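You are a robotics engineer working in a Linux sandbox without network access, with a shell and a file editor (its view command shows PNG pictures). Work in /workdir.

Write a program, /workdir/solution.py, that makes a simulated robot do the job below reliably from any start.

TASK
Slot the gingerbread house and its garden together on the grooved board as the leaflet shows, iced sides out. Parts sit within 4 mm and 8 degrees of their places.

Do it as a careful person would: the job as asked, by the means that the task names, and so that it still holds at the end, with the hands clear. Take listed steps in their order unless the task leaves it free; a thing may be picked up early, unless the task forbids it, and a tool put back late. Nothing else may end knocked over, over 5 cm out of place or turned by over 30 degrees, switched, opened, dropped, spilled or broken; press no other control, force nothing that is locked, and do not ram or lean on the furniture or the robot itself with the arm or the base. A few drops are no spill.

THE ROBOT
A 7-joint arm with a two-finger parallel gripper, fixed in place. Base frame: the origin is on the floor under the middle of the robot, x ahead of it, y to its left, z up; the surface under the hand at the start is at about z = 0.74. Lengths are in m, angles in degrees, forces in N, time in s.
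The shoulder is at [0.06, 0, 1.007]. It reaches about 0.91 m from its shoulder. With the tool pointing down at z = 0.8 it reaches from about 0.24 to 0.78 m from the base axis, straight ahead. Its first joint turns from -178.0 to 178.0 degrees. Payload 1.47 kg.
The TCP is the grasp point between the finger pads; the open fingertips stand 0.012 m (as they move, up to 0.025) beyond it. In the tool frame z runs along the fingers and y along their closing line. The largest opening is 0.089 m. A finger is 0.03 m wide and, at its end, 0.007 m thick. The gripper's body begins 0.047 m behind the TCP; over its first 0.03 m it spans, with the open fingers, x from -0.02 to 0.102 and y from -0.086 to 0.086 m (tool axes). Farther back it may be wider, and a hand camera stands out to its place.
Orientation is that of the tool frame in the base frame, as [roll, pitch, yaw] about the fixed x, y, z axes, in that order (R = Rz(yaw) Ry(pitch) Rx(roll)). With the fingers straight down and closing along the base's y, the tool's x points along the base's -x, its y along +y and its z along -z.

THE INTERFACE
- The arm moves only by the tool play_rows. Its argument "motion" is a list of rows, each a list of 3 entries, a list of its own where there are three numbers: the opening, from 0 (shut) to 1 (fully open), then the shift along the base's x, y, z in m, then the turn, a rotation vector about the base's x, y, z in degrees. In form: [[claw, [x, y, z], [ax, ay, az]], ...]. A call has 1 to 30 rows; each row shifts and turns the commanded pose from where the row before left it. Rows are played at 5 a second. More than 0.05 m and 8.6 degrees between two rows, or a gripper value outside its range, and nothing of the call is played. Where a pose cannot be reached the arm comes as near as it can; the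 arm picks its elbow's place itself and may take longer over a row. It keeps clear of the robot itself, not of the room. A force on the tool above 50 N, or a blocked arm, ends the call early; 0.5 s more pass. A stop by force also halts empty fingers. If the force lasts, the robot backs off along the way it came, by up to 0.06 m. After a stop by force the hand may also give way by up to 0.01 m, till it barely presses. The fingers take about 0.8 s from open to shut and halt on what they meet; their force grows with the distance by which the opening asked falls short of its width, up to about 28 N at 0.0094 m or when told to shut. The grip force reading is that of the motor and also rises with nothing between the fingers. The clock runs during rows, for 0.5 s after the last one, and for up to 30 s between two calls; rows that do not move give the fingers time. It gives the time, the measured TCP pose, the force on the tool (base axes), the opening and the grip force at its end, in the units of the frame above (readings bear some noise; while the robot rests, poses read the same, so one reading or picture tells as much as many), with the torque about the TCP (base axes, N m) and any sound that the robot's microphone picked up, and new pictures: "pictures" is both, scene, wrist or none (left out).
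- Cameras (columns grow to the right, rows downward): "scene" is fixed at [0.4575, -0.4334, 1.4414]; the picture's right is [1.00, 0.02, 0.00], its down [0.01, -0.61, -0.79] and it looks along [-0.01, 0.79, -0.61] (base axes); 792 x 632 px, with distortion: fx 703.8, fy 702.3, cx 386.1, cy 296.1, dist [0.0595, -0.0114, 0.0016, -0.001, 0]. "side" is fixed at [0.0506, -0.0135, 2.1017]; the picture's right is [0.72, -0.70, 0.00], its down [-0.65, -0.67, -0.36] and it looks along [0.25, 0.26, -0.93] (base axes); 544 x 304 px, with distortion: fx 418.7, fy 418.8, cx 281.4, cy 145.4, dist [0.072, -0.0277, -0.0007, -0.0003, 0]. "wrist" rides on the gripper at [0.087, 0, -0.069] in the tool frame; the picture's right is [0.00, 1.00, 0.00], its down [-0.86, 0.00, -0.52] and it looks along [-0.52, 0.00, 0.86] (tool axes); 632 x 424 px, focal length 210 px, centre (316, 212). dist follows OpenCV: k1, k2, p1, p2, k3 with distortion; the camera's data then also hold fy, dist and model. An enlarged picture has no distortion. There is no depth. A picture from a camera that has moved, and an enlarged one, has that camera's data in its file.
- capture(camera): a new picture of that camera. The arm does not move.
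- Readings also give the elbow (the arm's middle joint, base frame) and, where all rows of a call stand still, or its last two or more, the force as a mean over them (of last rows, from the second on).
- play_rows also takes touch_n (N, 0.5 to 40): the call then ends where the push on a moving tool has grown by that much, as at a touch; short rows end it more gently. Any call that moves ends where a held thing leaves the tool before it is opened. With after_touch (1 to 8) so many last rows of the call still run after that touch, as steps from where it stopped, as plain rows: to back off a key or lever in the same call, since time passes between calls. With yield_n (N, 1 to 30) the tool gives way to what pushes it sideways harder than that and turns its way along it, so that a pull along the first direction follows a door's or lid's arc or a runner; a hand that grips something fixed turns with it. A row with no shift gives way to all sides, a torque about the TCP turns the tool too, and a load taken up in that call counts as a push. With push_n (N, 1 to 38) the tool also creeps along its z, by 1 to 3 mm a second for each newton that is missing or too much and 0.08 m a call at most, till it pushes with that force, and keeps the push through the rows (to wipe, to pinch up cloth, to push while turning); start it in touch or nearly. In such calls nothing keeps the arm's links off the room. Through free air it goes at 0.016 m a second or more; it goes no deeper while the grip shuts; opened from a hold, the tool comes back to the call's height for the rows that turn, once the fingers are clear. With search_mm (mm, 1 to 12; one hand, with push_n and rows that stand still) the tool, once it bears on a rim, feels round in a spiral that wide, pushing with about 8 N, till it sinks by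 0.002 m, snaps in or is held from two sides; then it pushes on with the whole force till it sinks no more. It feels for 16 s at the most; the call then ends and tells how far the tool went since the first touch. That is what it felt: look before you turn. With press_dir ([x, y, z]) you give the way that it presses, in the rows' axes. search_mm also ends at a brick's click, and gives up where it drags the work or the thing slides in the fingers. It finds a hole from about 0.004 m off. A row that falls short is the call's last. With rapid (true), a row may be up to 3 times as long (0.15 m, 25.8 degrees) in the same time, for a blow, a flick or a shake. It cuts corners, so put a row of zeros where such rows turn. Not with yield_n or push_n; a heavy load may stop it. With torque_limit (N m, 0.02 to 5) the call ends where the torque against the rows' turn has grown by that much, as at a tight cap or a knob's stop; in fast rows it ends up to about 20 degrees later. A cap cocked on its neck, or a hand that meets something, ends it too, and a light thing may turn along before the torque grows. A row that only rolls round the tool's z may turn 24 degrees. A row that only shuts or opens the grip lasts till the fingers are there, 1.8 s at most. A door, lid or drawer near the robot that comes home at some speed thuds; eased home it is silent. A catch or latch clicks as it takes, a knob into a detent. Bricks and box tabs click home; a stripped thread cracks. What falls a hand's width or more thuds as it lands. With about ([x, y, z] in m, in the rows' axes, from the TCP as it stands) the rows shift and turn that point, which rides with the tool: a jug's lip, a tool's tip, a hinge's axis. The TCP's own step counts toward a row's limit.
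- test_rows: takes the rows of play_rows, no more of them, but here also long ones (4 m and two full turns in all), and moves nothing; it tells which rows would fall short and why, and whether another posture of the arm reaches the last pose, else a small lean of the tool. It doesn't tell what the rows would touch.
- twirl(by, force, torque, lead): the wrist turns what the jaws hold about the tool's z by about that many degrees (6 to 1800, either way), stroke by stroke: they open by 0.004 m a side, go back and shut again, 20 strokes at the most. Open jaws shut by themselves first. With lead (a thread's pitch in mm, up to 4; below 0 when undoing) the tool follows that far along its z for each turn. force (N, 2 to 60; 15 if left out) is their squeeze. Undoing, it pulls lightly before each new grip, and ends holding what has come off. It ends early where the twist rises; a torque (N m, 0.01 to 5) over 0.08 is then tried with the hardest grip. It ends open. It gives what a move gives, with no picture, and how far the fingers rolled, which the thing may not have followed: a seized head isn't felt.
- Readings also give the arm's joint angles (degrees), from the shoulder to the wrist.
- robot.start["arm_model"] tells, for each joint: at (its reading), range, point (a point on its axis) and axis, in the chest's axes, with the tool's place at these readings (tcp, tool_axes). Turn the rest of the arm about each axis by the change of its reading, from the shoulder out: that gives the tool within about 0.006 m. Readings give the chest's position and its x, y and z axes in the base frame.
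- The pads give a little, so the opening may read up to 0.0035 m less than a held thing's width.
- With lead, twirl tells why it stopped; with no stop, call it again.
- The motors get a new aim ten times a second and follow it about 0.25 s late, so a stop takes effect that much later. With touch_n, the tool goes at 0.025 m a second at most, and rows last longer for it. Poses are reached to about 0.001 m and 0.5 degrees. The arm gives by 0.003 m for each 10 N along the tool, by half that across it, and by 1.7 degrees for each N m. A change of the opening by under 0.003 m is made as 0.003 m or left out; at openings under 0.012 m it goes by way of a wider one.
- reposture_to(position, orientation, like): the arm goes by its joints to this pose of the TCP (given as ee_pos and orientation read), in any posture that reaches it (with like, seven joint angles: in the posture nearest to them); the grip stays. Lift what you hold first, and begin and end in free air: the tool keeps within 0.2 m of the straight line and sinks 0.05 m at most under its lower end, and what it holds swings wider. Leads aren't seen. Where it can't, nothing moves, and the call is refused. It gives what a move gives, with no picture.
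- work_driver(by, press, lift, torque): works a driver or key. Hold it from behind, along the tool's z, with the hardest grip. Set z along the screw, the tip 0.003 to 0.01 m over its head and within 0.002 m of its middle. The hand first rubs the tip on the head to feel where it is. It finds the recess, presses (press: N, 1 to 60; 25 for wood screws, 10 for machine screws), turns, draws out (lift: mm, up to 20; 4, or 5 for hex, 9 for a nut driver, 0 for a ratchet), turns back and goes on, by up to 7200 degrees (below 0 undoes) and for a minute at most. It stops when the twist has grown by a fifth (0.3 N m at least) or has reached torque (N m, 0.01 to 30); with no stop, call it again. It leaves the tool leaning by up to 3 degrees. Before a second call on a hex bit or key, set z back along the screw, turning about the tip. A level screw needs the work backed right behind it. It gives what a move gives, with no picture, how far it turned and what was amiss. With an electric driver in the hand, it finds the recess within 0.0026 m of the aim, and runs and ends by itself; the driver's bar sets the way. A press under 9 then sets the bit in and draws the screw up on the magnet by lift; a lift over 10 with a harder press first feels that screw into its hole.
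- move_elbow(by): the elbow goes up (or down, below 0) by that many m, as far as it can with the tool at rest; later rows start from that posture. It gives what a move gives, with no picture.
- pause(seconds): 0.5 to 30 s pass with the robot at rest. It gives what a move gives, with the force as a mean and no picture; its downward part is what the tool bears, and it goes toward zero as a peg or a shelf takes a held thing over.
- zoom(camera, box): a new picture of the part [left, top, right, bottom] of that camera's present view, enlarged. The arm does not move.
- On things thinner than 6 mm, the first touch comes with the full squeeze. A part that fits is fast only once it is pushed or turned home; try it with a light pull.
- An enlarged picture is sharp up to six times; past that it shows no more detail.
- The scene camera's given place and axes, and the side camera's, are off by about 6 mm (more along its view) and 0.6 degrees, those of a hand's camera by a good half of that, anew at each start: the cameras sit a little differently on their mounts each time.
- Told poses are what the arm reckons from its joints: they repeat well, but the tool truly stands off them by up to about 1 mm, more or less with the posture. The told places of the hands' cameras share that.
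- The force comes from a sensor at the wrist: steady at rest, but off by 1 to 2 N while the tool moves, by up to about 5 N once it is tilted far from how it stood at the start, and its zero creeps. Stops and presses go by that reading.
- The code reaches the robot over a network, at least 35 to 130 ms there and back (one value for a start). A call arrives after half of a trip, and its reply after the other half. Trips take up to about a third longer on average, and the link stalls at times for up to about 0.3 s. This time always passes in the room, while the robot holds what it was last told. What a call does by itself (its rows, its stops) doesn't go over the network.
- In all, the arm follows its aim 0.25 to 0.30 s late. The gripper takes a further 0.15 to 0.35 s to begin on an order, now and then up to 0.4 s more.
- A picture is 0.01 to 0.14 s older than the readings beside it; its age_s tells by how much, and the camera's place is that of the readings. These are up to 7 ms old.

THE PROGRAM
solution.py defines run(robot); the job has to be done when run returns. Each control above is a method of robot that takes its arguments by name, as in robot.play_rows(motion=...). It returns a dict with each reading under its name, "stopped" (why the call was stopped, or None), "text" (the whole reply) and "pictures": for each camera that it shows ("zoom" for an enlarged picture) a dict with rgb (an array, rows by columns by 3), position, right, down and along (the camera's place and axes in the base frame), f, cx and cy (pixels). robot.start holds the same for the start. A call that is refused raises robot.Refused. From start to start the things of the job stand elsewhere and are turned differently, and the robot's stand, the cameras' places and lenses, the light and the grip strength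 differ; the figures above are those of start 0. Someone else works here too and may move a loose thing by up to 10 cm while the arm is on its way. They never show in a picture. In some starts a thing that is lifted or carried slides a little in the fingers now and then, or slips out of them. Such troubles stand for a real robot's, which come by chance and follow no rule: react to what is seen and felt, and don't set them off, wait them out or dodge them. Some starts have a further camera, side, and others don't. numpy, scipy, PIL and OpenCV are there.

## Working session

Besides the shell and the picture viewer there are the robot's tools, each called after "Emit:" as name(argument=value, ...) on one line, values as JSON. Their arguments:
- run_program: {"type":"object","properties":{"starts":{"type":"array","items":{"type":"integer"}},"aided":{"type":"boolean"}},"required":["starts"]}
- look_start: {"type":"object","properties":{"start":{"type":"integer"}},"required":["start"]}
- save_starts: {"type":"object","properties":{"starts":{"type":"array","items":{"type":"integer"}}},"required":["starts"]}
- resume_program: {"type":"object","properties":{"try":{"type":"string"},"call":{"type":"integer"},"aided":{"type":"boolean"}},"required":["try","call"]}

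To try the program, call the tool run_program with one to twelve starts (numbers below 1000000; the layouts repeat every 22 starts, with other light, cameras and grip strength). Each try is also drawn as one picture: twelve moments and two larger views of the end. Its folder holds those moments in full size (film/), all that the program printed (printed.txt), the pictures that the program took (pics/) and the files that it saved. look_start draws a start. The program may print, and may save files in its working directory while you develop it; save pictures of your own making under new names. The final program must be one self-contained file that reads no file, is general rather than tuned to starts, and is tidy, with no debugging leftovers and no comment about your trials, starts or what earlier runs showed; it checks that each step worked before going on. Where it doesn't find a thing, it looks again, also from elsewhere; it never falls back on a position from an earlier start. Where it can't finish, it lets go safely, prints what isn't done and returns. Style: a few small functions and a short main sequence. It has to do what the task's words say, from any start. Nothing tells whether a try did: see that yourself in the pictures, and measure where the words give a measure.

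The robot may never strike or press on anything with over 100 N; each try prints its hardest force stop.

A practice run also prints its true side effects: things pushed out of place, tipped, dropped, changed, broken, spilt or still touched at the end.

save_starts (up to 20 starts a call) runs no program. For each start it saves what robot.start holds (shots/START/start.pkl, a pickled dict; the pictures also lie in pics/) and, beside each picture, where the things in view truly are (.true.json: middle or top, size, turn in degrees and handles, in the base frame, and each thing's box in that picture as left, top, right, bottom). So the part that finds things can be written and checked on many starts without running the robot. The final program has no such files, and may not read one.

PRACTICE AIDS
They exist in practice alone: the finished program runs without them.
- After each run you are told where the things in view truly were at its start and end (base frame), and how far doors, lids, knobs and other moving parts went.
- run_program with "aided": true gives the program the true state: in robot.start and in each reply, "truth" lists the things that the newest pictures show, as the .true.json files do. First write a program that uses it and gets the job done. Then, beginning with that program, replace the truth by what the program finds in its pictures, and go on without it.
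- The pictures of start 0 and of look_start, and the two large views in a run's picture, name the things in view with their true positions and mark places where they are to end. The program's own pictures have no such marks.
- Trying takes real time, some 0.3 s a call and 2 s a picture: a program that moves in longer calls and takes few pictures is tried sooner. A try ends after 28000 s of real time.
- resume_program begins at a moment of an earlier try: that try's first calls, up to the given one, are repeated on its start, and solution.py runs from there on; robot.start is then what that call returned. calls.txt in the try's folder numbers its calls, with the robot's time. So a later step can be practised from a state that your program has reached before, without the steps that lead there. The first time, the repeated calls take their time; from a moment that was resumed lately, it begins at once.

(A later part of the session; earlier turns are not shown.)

```bash
cd /workdir && wc -l src/*.py && cat src/a_model.py src/b_vision.py
```

```text
  216 src/a_model.py
  383 src/b_vision.py
  236 src/c_arm.py
  252 src/d_table.py
  328 src/e_plan.py
  290 src/f_job.py
 1705 total
"""Builds the gingerbread house and its garden on the grooved board, in the leaflet's order.

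Lengths are in mm and angles in degrees; poses are 4 x 4 matrices. A part's frame has its origin
in the middle of its foot, x along it, z up and the iced side toward -y.
"""
import collections
import contextlib
import functools
import heapq
import itertools
import math

import cv2
import numpy as np
from numpy.linalg import inv, norm
from scipy.optimize import least_squares
from scipy.spatial import cKDTree
from scipy.spatial.transform import Rotation


# ---------------------------------------------------------------- geometry

def pose(x=0, y=0, z=0, rx=0, ry=0, rz=0):
    matrix = np.eye(4)
    matrix[:3, :3] = Rotation.from_euler('xyz', [rx, ry, rz], degrees=True).as_matrix()
    matrix[:3, 3] = x, y, z
    return matrix


def moved(matrix, points):
    return np.asarray(points, float) @ matrix[:3, :3].T + matrix[:3, 3]


def shifted(matrix, shift):
    """The pose, or poses, shifted along the base's axes."""
    matrix = matrix.copy()
    matrix[..., :3, 3] += shift
    return matrix


def raised(matrix, height):
    return shifted(matrix, (0, 0, height))


def turn_between(a, b):
    return Rotation.from_matrix(b[:3, :3] @ a[:3, :3].T).as_rotvec(degrees=True)


def turned(matrix, turn, pivot):
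    """The pose turned by a rotation vector about a point of the base frame."""
    spin = np.eye(4)
    spin[:3, :3] = Rotation.from_rotvec(turn, degrees=True).as_matrix()
    spin[:3, 3] = pivot - spin[:3, :3] @ pivot
    return spin @ matrix


def apart(a, b):
    return norm(b[:3, 3] - a[:3, 3]), norm(turn_between(a, b))


def line(a, b, step):
    """Poses from a (left out) to b, at most step mm and 8 degrees apart."""
    shift, turn = b[:3, 3] - a[:3, 3], turn_between(a, b)
    count = max(1, math.ceil(max(norm(shift) / step, norm(turn) / min(8, step))))
    return [shifted(turned(a, turn * t, a[:3, 3]), shift * t) for t in np.arange(1, count + 1) / count]


def prism(outline, low, high, axis=1):
    outline = np.array(outline, float)
    return np.stack([np.insert(outline, axis, low, 1), np.insert(outline, axis, high, 1)])


def box(x0, x1, y0, y1, z0, z1):
    return prism([(x0, y0), (x1, y0), (x1, y1), (x0, y1)], z0, z1, axis=2)


def mirrored(half):
    return half + [(-x, z) for x, z in half[::-1] if x]


def oblong(x, y):
    return [(-x, y), (-x, -y), (x, -y), (x, y), (-x, y)]


def inside(outline, spacing):
    """A grid of points within a flat outline."""
    outline = np.float32(outline)
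    spans = (np.arange(low + spacing / 2, high, spacing) for low, high in zip(outline.min(0), outline.max(0)))
    points = [p for p in itertools.product(*spans) if cv2.pointPolygonTest(outline, np.float32(p), False) > 0]
    return np.reshape(points, (-1, 2))


def skin(solid, spacing):
    """Points spread over the surface of a prism."""
    axis = np.argmax(np.abs(solid[1, 0] - solid[0, 0]))
    flat, (low, high) = np.delete(solid[0], axis, 1), solid[:, 0, axis]
    rim = np.vstack([np.linspace(a, b, int(norm(b - a) // spacing) + 1, endpoint=False)
                     for a, b in zip(flat, np.roll(flat, -1, 0))])
    levels = np.linspace(low, high, max(2, round((high - low) / spacing)))
    return np.vstack([*prism(inside(flat, spacing), low, high, axis), *(np.insert(rim, axis, v, 1) for v in levels)])


# ---------------------------------------------------------------- the kit

THICK = 7
OUTLINES = {
    'gable': mirrored([(62, 0), (62, 56.5), (76.7, 76), (70.6, 82.2), (62, 73.5), (48.3, 87), (46.2, 84.5),
                       (46.2, 40), (37.8, 40), (37.8, 97.4), (0, 135)]),
    'wall': mirrored([(37.8, 0), (37.8, 41), (46.2, 41), (46.2, 0), (65, 0), (65, 78)]),
    'roof': mirrored([(70, 0), (70, 85)]),
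    'short tree': mirrored([(33, 0), (33, 10), (22, 34), (26, 34), (15, 66), (6.2, 66), (4.2, 63), (4.2, 33)]),
    'tall tree': mirrored([(0, 34), (4.2, 34), (4.2, 0), (33, 0), (33, 10), (22, 34), (26, 34), (15, 66), (18, 66),
                           (0, 98)]),
    'fence': mirrored([(32, 0), (32, 30), (24, 38), (16, 30), (8, 38), (0, 30)]),
    'dog': [(-28, 0), (28, 0), (28, 10), (16, 10), (16, 36), (31, 39), (32, 49), (23, 50), (19, 60), (13, 51), (7, 37),
            (-15, 35), (-22, 49), (-28, 46), (-23, 28), (-27, 10)],
    'chimney': mirrored([(0, 14), (14, 0), (18, 0), (18, 42)]),
}
ONE_SIDED = ('gable', 'wall', 'roof')                   # the kinds that are iced on one face only
RACKS = ((315, 53.0, ('fence', 'short tree', 'tall tree', 'wall', 'roof', 'window gable')),    # length, pitch, contents
         (275, 56.25, ('fence', 'dog', 'wall', 'roof', 'door gable')))
GROOVES = ((-45, 67, 63, [(-27, 27)]), (-45, -17, 63, [(-27, 27)]),             # x, y, end stops, rails
           (98, 45, 34, [(-30, -9), (9, 30)]), (100, -50, 29, [(-27, 27)]),
           (-105, -80, 33, [(-27, 27)]), (15, -80, 33, [(-27, 27)]))
HOUSE = pose(-45, 25)
HOOK = (61.7, 72.6)                     # the notch of a gable in which a roof's lower edge rests
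TABLE_Z = 740
FLAT = (3, 3, 0, 0, 0, 2)               # likely errors (x, y, z, rx, ry, rz) of a thing that stands on the table,
RACKED = (0.5, 0.5, 0, 2, 0, 0.5)       # of a part as it came in its rack,
LOOSE = (5, 1.5, 1.5, 3, 2, 1.5)        # and of a part that has been handled


class Thing:
    """Prisms by colour, at a pose that rides with a parent; surround is a line on the bare table round it."""

    def __init__(self, name, solids, local, parent=None, surround=(), spacing=6):
        self.name, self.solids, self.local, self.parent, self.surround = name, solids, local, parent, surround
        self.points = {colour: np.vstack([skin(s, spacing) for s in group]) for colour, group in solids.items()}
        self.cloud = np.vstack([np.zeros((0, 3)), *self.points.values()])
        self.slack, self.grooves = FLAT, []

    @property
    def pose(self):
        return self.local if self.parent is None else self.parent.pose @ self.local

    def hand_over(self, parent, at):
        self.parent, self.local = parent, at if parent is None else inv(parent.pose) @ at


def make_part(name, local, parent=None):
    kind = 'gable' if 'gable' in name else name
    half = 12 if kind == 'chimney' else THICK / 2
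    solids = {'brown': [prism(OUTLINES[kind], -half, half)]}
    if kind == 'chimney':
        solids['icing'] = [box(-17, 17, -11, 11, 42, 43.5)]
    part = Thing(name, solids, local, parent, oblong(30, 24))
    part.kind, part.slack = kind, RACKED if parent else FLAT
    part.middle = np.array([0, 0, np.max(OUTLINES[kind], 0)[1] / 2])
    part.span = 150 + 2 * part.middle[2]            # how much a close picture of it shows
    part.missed = []                    # grips that failed where it now lies
    part.dragged = []                   # from where to where it was meant to be slid
    return part


def flattened(part, at):
    """The pose that a part takes when it comes to lie flat on the table."""
    axes = at[:3, :3].T if part.kind == 'chimney' else at[:3, 1:2].T
    turn = Rotation.align_vectors([(0, 0, 1)], [max((*axes, *-axes), key=lambda axis: axis[2])])[0]
    at = turned(at, turn.as_rotvec(degrees=True), moved(at, part.middle))
    return raised(at, TABLE_Z - moved(at, part.cloud)[:, 2].min())


def settle(part, holders):
    """Takes a part's measured pose as sure, and the part to rest on the table or a holder where it all but does."""
    part.slack, flat = (*(1.5 - 1.2 * np.abs(part.pose[2, :3])), 0.3, 0.3, 0.3), flattened(part, part.pose)
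    if norm(moved(flat - part.pose, part.middle)) < 3 and apart(flat, part.pose)[1] < 8:
        return part.hand_over(None, flat)
    foot = min(moved(part.pose, part.cloud), key=lambda point: point[2])
    below = [holder for holder in holders if (np.abs(moved(inv(holder.pose), foot)) < holder.cloud.max(0))[:2].all()]
    for level in [holder.pose[2, 3] for holder in below] + [TABLE_Z]:
        if -6 < foot[2] - level < 3:
            return part.hand_over(part.parent, raised(part.pose, level - foot[2]))


def rail(side, gap, width, height):
    section = (0, 0), (width, 0), (width, height), (2, height), (0, height - 2.6)
    return np.add(section, (gap, 0)) * (side, 1)


def make_board():
    rails = []
    for (x, y, stop, spans), side in itertools.product(GROOVES, (1, -1)):
        rails += [prism(rail(side, 4, 4, 8.8) + (y, 0), x + a, x + b, axis=0) for a, b in spans]
        rails.append(prism(rail(side, stop, 4, 7) + (x, 0), y - 6, y + 6))
    plate = mirrored([(145, -100), (150, -95), (150, 95), (145, 100)])
    solids = {'green': rails, 'white': [prism(plate, -8, 0, axis=2)]}
    board = Thing('board', solids, pose(z=TABLE_Z + 10), surround=oblong(162, 112), spacing=10)
    board.grooves = [(pose(x, y), stop) for x, y, stop, _ in GROOVES]
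    return board


def make_rack(length, pitch, names):
    places = pitch * (np.arange(len(names)) - (len(names) - 1) / 2)
    rails = [prism(rail(side, 4.5, 5, 12) + (y, 0), -50, 50, axis=0) for y in places for side in (1, -1)]
    solids = {'wood': [box(-55, 55, -length / 2, length / 2, -7, 0), *rails]}
    rack = Thing('rack', solids, pose(z=TABLE_Z + 8), surround=oblong(80, length / 2 + 12), spacing=10)
    rack.grooves = [(pose(y=y), 100) for y in places]
    return [rack] + [make_part(name, pose(y=y), rack) for y, name in zip(places, names)]


def make_leaflet():
    sheet = prism([(0, 0), (2, 0), (143, 265), (141, 265)], -210, 210, axis=0)
    surround = [(-230, 30), (-230, -15), (0, -15), (230, -15), (230, 30)]
    return Thing('leaflet', {'white': [sheet]}, pose(z=TABLE_Z), surround=surround, spacing=15)


# ---------------------------------------------------------------- vision

LAYERS = ('icing', 'brown', 'green', 'wood', 'white')       # each is taken to hide those after it
TABLE_HUE = (-0.2, 0.13)


def ramp(value, low, high):
    return np.clip((value - low) / (high - low), 0, 1)


def hues(rgb):
    """The logarithms of red and of blue over green."""
    smooth = cv2.GaussianBlur(rgb, (0, 0), 0.8) + 4
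    return np.log(smooth[..., 0] / smooth[..., 1]), np.log(smooth[..., 2] / smooth[..., 1])


def white_balance(rgb):
    """The gains that bring the table, the bluest large surface in a picture, to its usual colour."""
    red, blue = hues(np.float32(rgb))
    lit = rgb[..., 1] > 50
    table = lit & (blue - red > np.percentile((blue - red)[lit], 90))
    for _ in range(5):
        hue = np.median(red[table]), np.median(blue[table])
        table = lit & (np.hypot(red - hue[0], blue - hue[1]) < 0.06)
    return np.float32(np.exp([TABLE_HUE[0] - hue[0], 0, TABLE_HUE[1] - hue[1]]))


def colour_maps(rgb):
    """How well each pixel fits each material, from 0 to 1."""
    red, blue = hues(rgb)
    brown = ramp(red + 0.6 * blue, 0.02, 0.14) * ramp(red, 0.2, 0.35)
    table = ramp(blue - red, 0.08, 0.26) * ramp(blue, -0.08, 0.02)
    white = (1 - table) * ramp(np.hypot(red, blue), 0.34, 0.2) * ramp(rgb[..., 1], 50, 90)
    return {'brown': brown, 'white': white, 'icing': white, 'table': table * ramp(abs(rgb[..., 1] - 125), 95, 70),
            'green': ramp(-red - blue, 0.2, 0.55) * ramp(-red, 0.05, 0.2),
            'wood': (1 - brown) * ramp(-blue, 0.12, 0.28) * ramp(red, 0, 0.1)}


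class Camera(Thing):
    """How a camera sits on its carrier, and how its colours are put right."""

    def __init__(self, picture, carrier):
        told = np.stack([picture[key] for key in ('right', 'down', 'along', 'position')], 1) * (1, 1, 1, 1000)
        super().__init__('camera', {}, inv(carrier) @ np.vstack([told, (0, 0, 0, 1)]))
        self.gains = white_balance(picture['rgb'])


class View:
    """A picture by a camera that rides on a carrier; blockers are convex solids that hide things from it."""

    def __init__(self, picture, camera, carrier, blockers):
        self.rgb = picture['rgb'] * camera.gains
        self.maps = colour_maps(self.rgb)
        self.focal = np.array([picture['f'], picture.get('fy', picture['f'])])
        self.centre = np.array([picture['cx'], picture['cy']]) - 0.5
        self.radial = picture.get('dist', (0, 0))[:2]
        self.size = np.array(self.rgb.shape[1::-1])
        self.camera, self.carrier, self.blockers = camera, carrier, blockers

    @property
    def pose(self):
        return self.carrier @ self.camera.local

    def project(self, frame, points):
        """Pixels of points given in a frame; what lies behind the camera falls far outside."""
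        seen = moved(inv(self.pose) @ frame, points)
        flat = seen[..., :2] / np.maximum(seen[..., 2:], 1)
        square = np.minimum((flat ** 2).sum(-1, keepdims=True), 1.5)
        return flat * (1 + self.radial[0] * square + self.radial[1] * square ** 2) * self.focal + self.centre

    def facing(self, thing):
        """The direction from a thing to the camera, in the thing's axes."""
        toward = moved(inv(thing.pose), self.pose[:3, 3])
        return toward / norm(toward)

    def covered(self, things=()):
        """Mask of what the hand and these things hide."""
        mask = np.zeros(self.size[::-1], np.uint8)
        solids = [moved(thing.pose, solid) for thing in things for group in thing.solids.values() for solid in group]
        for solid in self.blockers + solids:
            pixels = self.project(np.eye(4), solid.reshape(-1, 3)).clip(-9e4, 9e4)
            cv2.fillConvexPoly(mask, cv2.convexHull(pixels.astype(np.int32)), 1)
        return mask


def sample(image, pixels, border=cv2.BORDER_REPLICATE):
    pixels = pixels.astype(np.float32)
    return cv2.remap(image, pixels[..., 0], pixels[..., 1], cv2.INTER_LINEAR, borderMode=border)


def in_front(view, frame, solid):
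    """The part of a prism that lies in front of the lens."""
    depths = moved(inv(view.pose) @ frame, solid)[..., 2].min(0) - 25
    kept = []
    for i, depth in enumerate(depths):
        if (depth > 0) != (depths[i - 1] > 0):
            kept.append(solid[:, i] + (solid[:, i - 1] - solid[:, i]) * depth / (depth - depths[i - 1]))
        if depth > 0:
            kept.append(solid[:, i])
    return np.reshape(kept, (-1, 2, 3)).swapaxes(0, 1)


def contour(view, frame, solid, mask):
    """Paints a prism into the mask. Returns points on its contour and the contour's normals in the picture."""
    solid = in_front(view, frame, solid)
    corners, count = view.project(frame, solid), solid.shape[1]
    if not count or np.abs(corners).max() > 5e4:
        return np.zeros((0, 3)), np.zeros((0, 2))
    i = np.arange(count)
    j = (i + 1) % count
    faces = [corners[0], corners[1, ::-1], *np.stack([corners[0, j], corners[0, i], corners[1, i], corners[1, j]], 1)]
    for face in faces:
        cv2.fillPoly(mask, [np.round(face * 16).astype(np.int32)], 1, shift=4)
    facing = np.array([cv2.contourArea(face.astype(np.float32), True) > 0 for face in faces])
< truncated lines 339-347 >
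...orm(along[edge], axis=1, keepdims=True)
    return solid[a[edge]] * (1 - t) + solid[b[edge]] * t, normals


def outlines(view, things):
    """Yields (thing, colour, points, pixels, outward normals) where a thing should border on another colour."""
    hidden = view.covered()
    for colour in LAYERS:
        mask = np.zeros_like(hidden)
        found = [(thing, [contour(view, thing.pose, solid, mask) for solid in thing.solids[colour]])
                 for thing in things if colour in thing.solids and (colour != 'icing' or view.facing(thing)[2] > 0.2)]
        blocked = cv2.dilate(hidden, np.ones((7, 7), np.uint8))
        for thing, pieces in found:
            points, normals = (np.vstack(column) for column in zip(*pieces))
            pixels = view.project(thing.pose, points)
            keep = ((pixels > 6) & (pixels < view.size - 7)).all(1)
            if colour == 'brown' and thing.parent is not None and thing.parent.grooves:
                keep &= moved(thing.local, points)[:, 2] > 12                    # a foot is behind rails
            if colour == 'white':
                keep &= points[:, 2] > -1                                        # the board's side may lie in shade
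            points, pixels, normals = points[keep], pixels[keep], normals[keep]
            at = lambda image, shift: image[tuple(np.round(pixels + shift * normals).astype(int).T[::-1])].astype(int)
            outward = (at(mask, -2) - at(mask, 2)) * (1 - at(blocked, 0))
            keep = outward != 0
            if keep.any():
                yield thing, colour, points[keep], pixels[keep], (normals * outward[:, None])[keep]
        hidden |= mask


def find_edges(view, colour, pixels, normals, reach):
    """How far along each normal the colour truly ends, and whether it was seen to."""
    steps = np.arange(-reach - 5, reach + 5.1, 0.5)
    probes = pixels[:, None] + steps[:, None] * normals[:, None]
    fall = cv2.filter2D(sample(view.maps[colour], probes), -1, np.sign(np.arange(6., -7, -1))[None] / 6)
    best = 10 + np.argmax((fall * (1 - 0.3 * (steps / reach) ** 2))[:, 10:-10], 1)
    rows = np.arange(len(pixels))
    window = sample(view.rgb, probes)[rows[:, None], best[:, None] + np.arange(-6, 7)]
    contrast = window[:, :2].mean(1) - window[:, -2:].mean(1)
    slope = np.einsum('nkc,nc->nk', -np.diff(window, axis=1), contrast).clip(0) ** 2
    return steps[best] + slope @ np.arange(-2.75, 3, 0.5) / (slope.sum(1) + 1e-9), fall[rows, best] > 0.35


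def fit(views, things, freedom, reaches=(12, 6, 3)):
    """Moves the things in freedom ({thing: likely x, y, z, rx, ry, rz}) till the outlines meet the pictures.

    Returns for each thing the share of its outline that was met; of a hidden thing, 0.4."""
    first = {thing: thing.local for thing in freedom}
    scale = np.concatenate([np.array(likely, float) for likely in freedom.values()])
    free = scale > 0
    watched = [thing for thing in things if thing in freedom or thing.parent in freedom]

    def errors(guess, matches):
        steps = np.zeros(len(scale))
        steps[free] = guess * scale[free]
        for thing, step in zip(freedom, steps.reshape(-1, 6)):
            thing.local = first[thing] @ pose(*step)
        return [((view.project(thing.pose, points) - goals) * normals).sum(1)
                for view, thing, points, goals, normals in matches]

    def costs(guess, matches, softness):
        miss = np.concatenate(errors(guess, matches) + [np.zeros(0)]) / softness
        return np.r_[np.sign(miss) * np.sqrt(np.log1p(miss ** 2)), guess * 1.5]

    guess = np.zeros(free.sum())
    for reach in reaches:
        matches, expected, met = [], dict.fromkeys(things, 0), dict.fromkeys(things, 0)
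        for view in views:
            for thing, colour, points, pixels, normals in outlines(view, things):
                if thing in watched:
                    unit = max(1, 0.85 * view.focal[0] / norm((thing.pose - view.pose)[:3, 3]))      # a pixel, or a mm
                    shift, seen = find_edges(view, colour, pixels, normals, reach * unit)
                    shift += 0.45 * unit * (colour == 'brown')                  # its rim is too dark to count
                    goals = pixels + shift[:, None] * normals
                    matches.append((view, thing, points[seen], goals[seen], normals[seen] / unit))
                    expected[thing] += len(points)
        guess = least_squares(costs, guess, args=(matches, max(0.7, reach / 5)), max_nfev=10).x
        for match, miss in zip(matches, errors(guess, matches)):
            met[match[1]] += (np.abs(miss) < 1.5).sum()
    return {thing: (met[thing] + 4) / (expected[thing] + 10) for thing in watched}


def clues(family):
    """Flat layers (colour, height, points) of a thing and its riders, and of the bare table round it."""
    root = family[0]
    layers = {}
    for thing in family:
        for colour, points in thing.points.items():
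            points = moved(inv(root.pose) @ thing.pose, points)
            points = points[(points[:, 2] < 140) & ((points[:, 2] > 0) | (colour != 'brown'))]
            band = np.ceil(points[:, 2] / 20)
            for level in np.unique(band):
                layers.setdefault((colour, level), []).append(points[band == level])
    found = [(colour, root.pose[2, 3] + np.vstack(group)[:, 2].mean(), np.vstack(group)[:, :2])
             for (colour, _), group in layers.items()]
    ring = np.vstack([np.linspace(a, b, 15) for a, b in zip(root.surround, root.surround[1:])])
    return found + [('table', TABLE_Z, ring)]


def level_grid(centre, radius, cell):
    span = np.arange(-radius, radius, cell)
    return np.concatenate(np.meshgrid(centre[0] + span, centre[1] + span, [0]), axis=2)


def survey_map(views, images, weights, grid, height):
    """The weighted mean, over the views, of what their images show at a level grid."""
    pixels = [view.project(pose(z=height), grid) for view in views]
    total = sum(sample(i * w, p, cv2.BORDER_CONSTANT) for i, w, p in zip(images, weights, pixels))
    return total / (0.3 + sum(sample(w, p, cv2.BORDER_CONSTANT) for w, p in zip(weights, pixels)))


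def search(family, views, centre, radius, cell, known):
    """Tries every place and heading on the table round centre, passing over what is known. Gives the best pose."""
    layers = clues(family)
    half = int(max(norm(points, axis=1).max() for _, _, points in layers) / cell) + 2
    grid = level_grid(centre, radius + half * cell, cell)
    clear = [1 - view.covered(known).astype(np.float32) for view in views]
    evidence = [survey_map(views, [view.maps[colour] for view in views], clear, grid, z) for colour, z, _ in layers]
    best = (0, family[0].pose)
    for heading in range(0, 360, 5):
        scores = {}
        for (colour, _, points), layer in zip(layers, evidence):
            kernel = np.zeros((2 * half + 1, 2 * half + 1), np.float32)
            cells = np.round(points @ pose(rz=heading)[:2, :2].T / cell).astype(int) + half
            np.add.at(kernel, tuple(cells.T[::-1]), 1 / len(points))
            scores.setdefault(colour, []).append(cv2.filter2D(layer, -1, kernel, borderType=cv2.BORDER_CONSTANT))
        total = np.prod([np.mean(group, 0) + 0.3 * (colour == 'green') for colour, group in scores.items()], 0)
        total *= norm(grid[..., :2] - centre[:2], axis=2) < radius
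        at = np.unravel_index(total.argmax(), total.shape)
        if total[at] > best[0]:
            best = (total[at], pose(*grid[at][:2], family[0].pose[2, 3], rz=heading))
    return best[1]


def stray(view, known, corners):
    """A map of gingerbread that nothing known explains: 1 there, -1 elsewhere, 0 where it cannot be told."""
    pixels = np.dstack(np.meshgrid(*map(np.arange, view.size)))
    rays = np.insert((pixels - view.centre) / view.focal, 2, 1, axis=2) @ view.pose[:3, :3].T
    edges = np.insert(corners, 2, TABLE_Z, 1) - view.pose[:3, 3]
    sides = np.cross(edges, np.roll(edges, -1, 0))
    on_top = (rays @ sides.T * (sides @ edges.mean(0)) > 0).all(2)                # the floor may be brown too
    blocked = cv2.dilate(view.covered(known), np.ones((5, 5), np.uint8))
    return np.minimum(2 * view.maps['brown'] - 1, on_top) * (1 - blocked)


def sightings(views, maps, centre):
    """Places where the views' maps agree on stray gingerbread, the largest first."""
    grid = level_grid(centre, 600, 6)
    heights = TABLE_Z + np.arange(6, 180, 12)
    maps = [cv2.dilate(image, np.ones((5, 5), np.uint8)) for image in maps]      # so that mere slivers meet too
    votes = np.array([sum(sample(image, view.project(pose(z=z), grid), cv2.BORDER_CONSTANT)
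                          for view, image in zip(views, maps)) - (z - TABLE_Z) / 400 for z in heights])
    score = cv2.GaussianBlur((votes.max(0) - 1.2).clip(0), (0, 0), 3)
    while score.max() > 0.04:
        at = np.unravel_index(score.argmax(), score.shape)
        yield grid[at] + (0, 0, heights[votes[:, at[0], at[1]].argmax()])
        score *= norm(grid - grid[at], axis=2) > 100


def surface(part):
    """Points strewn over a part's brown surface, about its middle, with their normals."""
    random = np.random.default_rng(0)
    outline, half = np.array(OUTLINES[part.kind], float), part.cloud[:, 1].max()
    along = np.roll(outline, -1, 0) - outline
    rim = np.vstack([np.linspace((*a, *step), (*a + step, *step), round(norm(step) * half / 2), endpoint=False)
                     for a, step in zip(outline, along) if 'icing' not in part.solids or a[1] + step[1] / 2 < 42])
    outward = rim[:, :1:-1] * (1, -1) * np.sign(cv2.contourArea(np.float32(outline), True))
    spots = [np.c_[np.insert(rim[:, :2], 1, random.uniform(-half, half, len(rim)), 1), np.insert(outward, 1, 0, 1)]]
    spots += [[(x, side * half, z, 0, side, 0) for x, z in inside(outline, 2)] for side in (1, -1)]
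    spots = random.choice(np.vstack(spots), 300, replace=False)
    return spots[:, :3] - part.middle, spots[:, 3:] / norm(spots[:, 3:], axis=1, keepdims=True)


def coverage(points, normals, turns, places, views, maps):
    """How much stray gingerbread a surface covers at each of many poses, less what else it covers."""
    spread, total = points @ turns.transpose(0, 2, 1) + places[:, None], 0
    for view, image in zip(views, maps):
        toward = np.einsum('ni,nij->nj', view.pose[:3, 3] - places, turns)
        areas = (toward @ normals.T).clip(0) / norm(toward, axis=1, keepdims=True) ** 3
        total += (areas * sample(image, view.project(np.eye(4), spread), cv2.BORDER_CONSTANT)).sum(1)
    return total


def filled(part, at, views, maps):
    """The share of what a part would cover at a pose that the maps show to be gingerbread."""
    covered = functools.partial(coverage, *surface(part), at[None, :3, :3], moved(at, [part.middle]), views)
    return covered([image.clip(0) for image in maps])[0] / (covered([np.ones_like(image) for image in maps])[0] + 1e-9)


def tumble(part, views, maps, centre):
    """Tries a part every way round near centre. Gives a few distinct poses that cover most stray gingerbread."""
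    random = np.random.default_rng(0)
    points, normals = surface(part)

    def judge(turns, places):
        places[:, 2] = np.maximum(places[:, 2], TABLE_Z - (turns[:, 2] @ points.T).min(1))
        return coverage(points, normals, turns, places, views, maps)

    angles = random.uniform(-180, 180, (3000, 3))
    angles[:2000, :2] = random.choice((-90, 0, 90, 180), (2000, 2))
    turns = Rotation.from_euler('yxz', angles, degrees=True).as_matrix()
    places = centre + random.normal(size=(3000, 3)) * (15, 15, 30)
    scores = judge(turns, places)
    for size in np.geomspace(14, 1.5, 7):
        for _ in range(6 + int(40 / size)):
            steps = random.normal(size=(len(scores), 6)) * size * random.random((len(scores), 1))
            new = Rotation.from_rotvec(steps[:, 3:], degrees=True).as_matrix() @ turns, places + steps[:, :3]
            new_scores = judge(*new)
            better = new_scores > scores
            turns[better], places[better], scores[better] = new[0][better], new[1][better], new_scores[better]
        best = np.argsort(-scores)[:int(0.55 * len(scores))]
        turns, places, scores = turns[best], places[best], scores[best]
    distinct = []
    for turn, place in zip(turns, places):
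        at = np.vstack([np.c_[turn, place - turn @ part.middle], (0, 0, 0, 1)])
        if all(max(apart(at, other)) > 12 for other in distinct):
            distinct.append(at)
    return distinct[:8]


def lookalikes(part):
    """The turns about its middle after which a part fills about the same space."""
    turns = [pose(rx=180), pose(ry=180), pose(rz=180)]
    if part.kind == 'chimney':
        sides = [pose(ry=ry) for ry in (0, 90, 180, 270)] + [pose(rx=90), pose(rx=270)]
        turns = [side @ pose(rz=rz) for side in sides for rz in (0, 90)]
    return [pose(*part.middle) @ turn @ pose(*-part.middle) for turn in turns]


def icing(part, views, others, bands):
    """Yields for each view the face that it sees (-1 or 1), the iced share of each band (z0, z1), and its weight."""
    heights = np.arange(15, 2 * part.middle[2] - 15, 0.5)
    patch = np.stack(np.meshgrid(np.arange(-24, 24, 0.5), 0, heights), -1)[0]
    for view in views:
        toward = moved(inv(part.pose), view.pose[:3, 3]) - part.middle
        side = np.sign(toward[1])
        pixels = view.project(part.pose, patch + (0, side * THICK / 2, 0))
        before = [other for other in others if moved(inv(part.pose) @ other.pose, other.middle)[1] * side > 0]
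        clear = sample(1 - cv2.dilate(view.covered(before), np.ones((9, 9), np.uint8)), pixels, cv2.BORDER_CONSTANT) > 0
        seen = [clear & (heights > low) & (heights < high) for low, high in bands]
        if all(band.any() for band in seen):
            red, green, _ = np.moveaxis(sample(view.rgb, pixels) + 4, -1, 0)
            iced = (green > 1.3 * np.median(green[clear])) & (green / red > 1.25 * np.median((green / red)[clear]))
            yield side, [iced[band].mean() for band in seen], clear.mean() * (toward[1] / norm(toward)) ** 2


def iced_behind(part, views, others):
    """How much the views speak for the icing being on a part's +y face; below zero, they speak for its -y face."""
    votes = [(side * (min(iced, 0.1) - 0.045) * weight, weight)
             for side, (iced,), weight in icing(part, views, others, [(22, 60)])]
    evidence, weight = np.sum([(0, 0.03)] + votes, 0)
    return 20 * evidence / weight


def gable_name(part, views, others):
    """Which gable the icing shows this to be; None if it cannot be seen."""
    votes = [((window - ring) * weight, weight) for side, (window, ring), weight
             in icing(part, views, others, [(66, 78), (86, 98)]) if side < 0 and weight > 0.04]
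    evidence, weight = np.sum([(0, 0.03)] + votes, 0)
    gable_name.e = evidence / weight
    return None if abs(evidence) < 0.04 * weight else 'window gable' if evidence > 0 else 'door gable'
```

```bash
cd /workdir && cat src/d_table.py
```

```text
# ---------------------------------------------------------------- what stands where

SEEN = 0.45                             # a thing is there if this share of its outline is met
CLEAR = 0.65                            # and surely so, if this share is
FIXED = (0, 0, 0, 0, 0, 0)
STAND_ERROR = (6, 6, 10, 0.6, 0.6, 0.6)


class Table:
    """The things found so far, and the corners of the table's top."""

    def __init__(self, arm):
        self.arm, self.things = arm, []
        self.board = make_board()
        self.corners = self.walls = np.zeros((0, 3))

    def family(self, root):
        return [root] + [thing for thing in self.things if thing.parent is root]

    def others(self, *left_out):
        return [thing for thing in self.things if thing not in left_out]

    def parts(self, *left_out):
        return [thing for thing in self.others(*left_out) if 'brown' in thing.solids]

    def holders(self):
        return [thing for thing in self.things if thing.grooves]

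    def cloud(self, near, *left_out, radius=330):
        points = np.vstack([self.walls] + [moved(thing.pose, thing.cloud) for thing in self.others(*left_out)])
        return points[norm(points[:, :2] - near[:2, 3], axis=1) < radius]

    def top(self):
        return max([TABLE_Z + 140] + [moved(thing.pose, thing.cloud)[:, 2].max()
                                      for thing in self.things if thing.name != 'leaflet'])

    def go_to(self, goal):
        """Brings the empty hand to a pose, over the top of everything."""
        self.arm.travel(goal, self.top() + 30 + max(hang(tool, self.arm.opening) for tool in (self.arm.aim, goal)))

    def off_walls(self, tool):
        """The pose, swung about the robot toward the board as far as it takes to keep off the walls."""
        turn = math.copysign(3, to_polar(self.board.pose)[0] - to_polar(tool)[0])
        for _ in range(30):
            if clearance(tool, self.arm.opening, self.walls) > 29:
                break
            tool = turned(tool, turn * UP, SHOULDER)
        return tool

    def overview(self, bearing, spread, radius=450):
        """Pictures of the table from high up, to both sides of the bearing."""
        side = 1 if to_polar(self.arm.aim)[0] > bearing else -1
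        views = []
        for offset in (side * spread, 0, -side * spread):
            self.arm.travel(self.off_walls(from_polar(bearing + offset, radius, 1050, lean_in=5 - radius / 10)), 1050)
            views.append(self.arm.look())
        return views

    def look_round(self, point, span=None, spread=130):
        """Pictures of a point from four sides; with a span, enlarged ones."""
        bearing, radius = to_polar(pose(*point))[:2]
        height = self.top() + 90
        cloud = self.cloud(pose(*point), radius=600)
        views = []
        for aside, out in ((spread, 0), (0, 0.7 * spread), (-spread, 0), (0, -0.7 * spread)):
            for inward in (110, 160, 210, 260):
                reach = np.clip(radius + out - inward, 330, 620)
                eye = from_polar(bearing + math.degrees(aside / radius) * (1.4 - inward / 275), reach, height,
                                 lean_in=max(out / 7 - 18, (300 - reach) / 5))
                if clearance(eye, self.arm.opening, cloud) > 29:
                    break
            self.arm.through(self.arm.route(self.arm.aim, self.off_walls(eye), height))
            views.append(self.arm.look_closely('wrist', point, span) if span else self.arm.look())
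        return views

    def recognise(self, root, views, centre, radius, freedom=()):
        """Searches the pictures for a thing that stands on the table. Tells whether its outline is truly there."""
        family, before = self.family(root), root.local
        passed_over = self.others(*family)
        small = root.name == 'chimney'
        for _ in range(3 if small else 1):
            found, fits = search(family, views, centre, radius, min(5 if small else 8, radius / 25), passed_over), []
            for turn in (0, 45, 90, 135) if small else (0,):
                root.local = found @ pose(rz=turn)
                met = fit(views, self.things, {root: (8, 8, 0, 0, 0, 20 if small else 6), **dict(freedom)},
                          (8, 5, 3) if small else (14, 7, 4, 3))
                fits.append((np.median(list(met.values())), root.local))
            share, root.local = max(fits, key=lambda tried: tried[0])
            if share > SEEN:
                return True
            passed_over.append(Thing('decoy', root.solids, root.pose))
        root.local = before
        return False

    def find(self, family, views, centre, radius, freedom=()):
        """Adds a thing, looking again from other places until it is found."""
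        self.things = self.others(*family) + family
        for elsewhere in ((45, 330), (15, 450), (65, 400), None):
            if self.recognise(family[0], views, centre, radius, freedom):
                return
            if elsewhere:
                views = self.overview(to_polar(pose(*centre))[0], *elsewhere)
        raise Trouble(f'the {family[0].name} was not found')

    def map_top(self, views):
        """Finds the corners of the table's top, and takes there to be walls along its far edges."""
        grid = level_grid(self.board.pose[:3, 3], 900, 10)
        clear = [1 - view.covered(self.things).astype(np.float32) for view in views]
        bare = survey_map(views, [view.maps['table'] for view in views], clear, grid, TABLE_Z) > 0.45
        bare = cv2.morphologyEx(np.uint8(bare), cv2.MORPH_OPEN, np.ones((5, 5), np.uint8))
        patches = cv2.connectedComponents(bare)[1]
        things = np.vstack([moved(thing.pose, thing.cloud)[:, :2] for thing in self.things])
        beside = patches[cKDTree(things).query(grid[..., :2], distance_upper_bound=40)[0] < 40]
        points = np.vstack([grid[np.isin(patches, beside[beside > 0]), :2], things])
        self.corners = cv2.boxPoints(cv2.minAreaRect(points.astype(np.float32)))
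        self.walls = np.array([(*a + (b - a) * along / norm(b - a), z)
                               for a, b in zip(self.corners, np.roll(self.corners, -1, 0)) if a[0] * b[1] > a[1] * b[0]
                               for along in np.arange(-300, norm(b - a) + 300, 25) for z in range(TABLE_Z, 1300, 25)])

    def survey(self):
        """Finds everything, and measures on the board how the cameras truly sit."""
        arm, board = self.arm, self.board
        first = [arm.view(camera, arm.robot.start['pictures'][camera]) for camera in arm.cameras]
        mount = {arm.cameras['wrist']: (4, 4, 5, 0.5, 0.5, 0.5)}
        board.local = search([board], first, (450, 0), 750, 8, [])
        views = self.overview(to_polar(board.pose)[0], 30)
        scene = arm.look('scene')
        self.find([board], views + [scene], board.pose[:3, 3], 300, {**mount, arm.cameras['scene']: STAND_ERROR})
        bearing, radius = to_polar(board.pose)[:2]
        near = []
        for roll in (-120, -40, 40, 120):
            arm.travel(from_polar(bearing, radius - 30, 930, roll), 930)
            near.append(arm.look())
        fit(views + near, [board], {board: (8, 8, 0.7, 0.2, 0.2, 4), **mount}, (12, 6, 3, 3))
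        self.map_top(views + near)
        centre = board.pose[:3, 3]
        for rack in RACKS:
            self.find(make_rack(*rack), views, centre, 560)
        self.find([make_leaflet()], views, centre, 400)
        self.find([make_part('chimney', pose(z=TABLE_Z))], views, centre, 650)
        roots = {thing: FIXED for thing in self.things if thing.parent is None}
        fit([scene], self.things, {arm.cameras['scene']: STAND_ERROR, **roots}, (16, 8, 3, 3))
        self.map_top(views + near)

    def measure(self, thing, views):
        """Fits a thing, and what it stands in, to pictures. Gives the share of its outline that was met."""
        before = {member: member.local for member in (thing.parent, thing) if member}
        share, best = 0, before
        for reaches in ((3, 3), (12, 6, 3)):
            met = fit(views, self.things, {member: member.slack for member in before}, reaches)[thing]
            if met > share * 1.15:
                share, best = met, {member: member.local for member in before} if met > SEEN else before
            for member in before:
                member.local = before[member]
        for member in before:
            member.local = best[member]
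        return share

    def hidden(self, thing, view):
        """Whether a view is too blocked to tell anything about a thing."""
        return sum(len(points) for shown, _, points, _, _ in outlines(view, self.things) if shown is thing) < 20

    def track(self, thing):
        """Measures a thing from where the hand is. If it is gone, finds it anew and returns False."""
        views = [self.arm.look()]
        root = thing.parent or thing
        if self.measure(thing, views) > SEEN or thing.grooves and self.hidden(thing, views[0]):
            return True
        if root.grooves and not self.hidden(root, views[0]) and self.measure(root, views) < SEEN:
            self.find(self.family(root), views + [self.arm.look('scene')], root.pose[:3, 3], 130)
        elif not thing.grooves and filled(thing, thing.pose, views, [views[0].maps['brown']]) > 0.7:
            return True                         # seen edge on, a part shows little of its outline
        elif not thing.grooves and (thing.slack != FLAT or not self.recognise(thing, views, thing.pose[:3, 3], 130)):
            self.locate(thing)
        return False

    def confirm(self, part):
        """Takes a close look. Tells whether a part is about where it is thought to be, and measures it if so."""
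        views = self.look_round(moved(part.pose, part.middle), part.span, 110)
        part.slack = LOOSE
        if self.measure(part, views) < CLEAR:
            return False
        settle(part, self.holders())
        return True

    def best_fit(self, part, views, guesses):
        """The share of its outline that is met, and the pose, where a part fits best near one of the guesses."""
        before, fits = part.pose, []
        for guess in guesses:
            part.hand_over(part.parent, guess)
            fits.append((fit(views, self.things, {part: (6, 4, 4, 5, 5, 5)}, (16, 8, 4))[part], part.pose))
        part.hand_over(part.parent, before)
        return max(fits, key=lambda tried: tried[0])

    def explain(self, part, views, place, guesses):
        """The share of its outline that is met, and the pose, where a part best explains what is seen at a place."""
        maps = [stray(view, self.parts(part), self.corners) for view in views]
        slid = [guess @ pose(x) for guess in guesses for x in (0, -12, 12)
                if norm(moved(guess, part.middle) - place) < 90]
        share, found = self.best_fit(part, views, slid + tumble(part, views, maps, place))
        other = self.best_fit(part, views, [found @ turn for turn in lookalikes(part)])
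        share, found = other if other[0] > share + 0.03 else (share, found)
        twin = any(norm(moved(thing.pose, part.middle) - moved(found, part.middle)) < 15
                   for thing in self.parts(part) if thing.kind == part.kind)
        return share if filled(part, found, views, maps) > 0.12 and not twin else 0, found

    def locate(self, part, *guesses):
        """Finds a part, whichever way it lies; the guesses are poses that it may well have. Gives the wide views."""
        guesses = [part.pose, *guesses]
        leaflet = [thing for thing in self.things if thing.name == 'leaflet']    # its pictures are brown too
        for centre, spread in ((moved(part.pose, part.middle), 130), (self.board.pose[:3, 3], 280)):
            views = self.look_round(centre, None, spread)
            maps = [stray(view, self.parts(part) + leaflet, self.corners) for view in views]
            places = list(itertools.islice(sightings(views, maps, centre), 3))
            fits = [self.explain(part, views, place, guesses) for place in places]
            for (share, rough), place in sorted(zip(fits, places), key=lambda tried: -tried[0][0]):
                if self.identify(part, moved(rough, part.middle) if share else place, [rough] + guesses):
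                    return views
        for guess in guesses:                   # it may be all but hidden among the others
            part.hand_over(None, guess)
            if self.confirm(part):
                return views
        self.things.remove(part)
        raise Trouble(f'the {part.name} was not found again')

    def identify(self, part, place, guesses):
        """Takes a close look at what lies at a place. Tells whether it is the part, and measures it if so."""
        views = self.look_round(place, part.span)
        share, found = self.explain(part, views, place, guesses)
        if share < CLEAR:
            return False
        before = part.pose
        part.hand_over(None, found)
        if part.kind in ONE_SIDED:
            unturned = min(apart(before, found @ pose(rz=turn))[1] for turn in (0, 180)) < 20
            if iced_behind(part, views, self.parts(part)) > 0.025 * unturned * (found[:3, 1] @ before[:3, 1]):
                part.local = found @ pose(rz=180)
        settle(part, self.holders())
        return True

    def review(self, parts, views):
        """Finds anew those of the parts that the views show to have been pushed or knocked away."""
        for part in parts:
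            if part.kind == 'wall' and part.parent is self.board and not can_lift(self, part):
                continue                        # the roof hides it, and locks it in
            share = fit(views, self.things, {part: (0.1,) * 6}, (4,))[part]
            better, guess = self.best_fit(part, views, [part.pose @ pose(x) for x in (0, -20, 20)])
            gone, pushed = share < 0.3 and better < SEEN, better > share + 0.15 and max(apart(guess, part.pose)) > 5
            if (gone or pushed) and not self.confirm(part):
                self.locate(part, guess)
```

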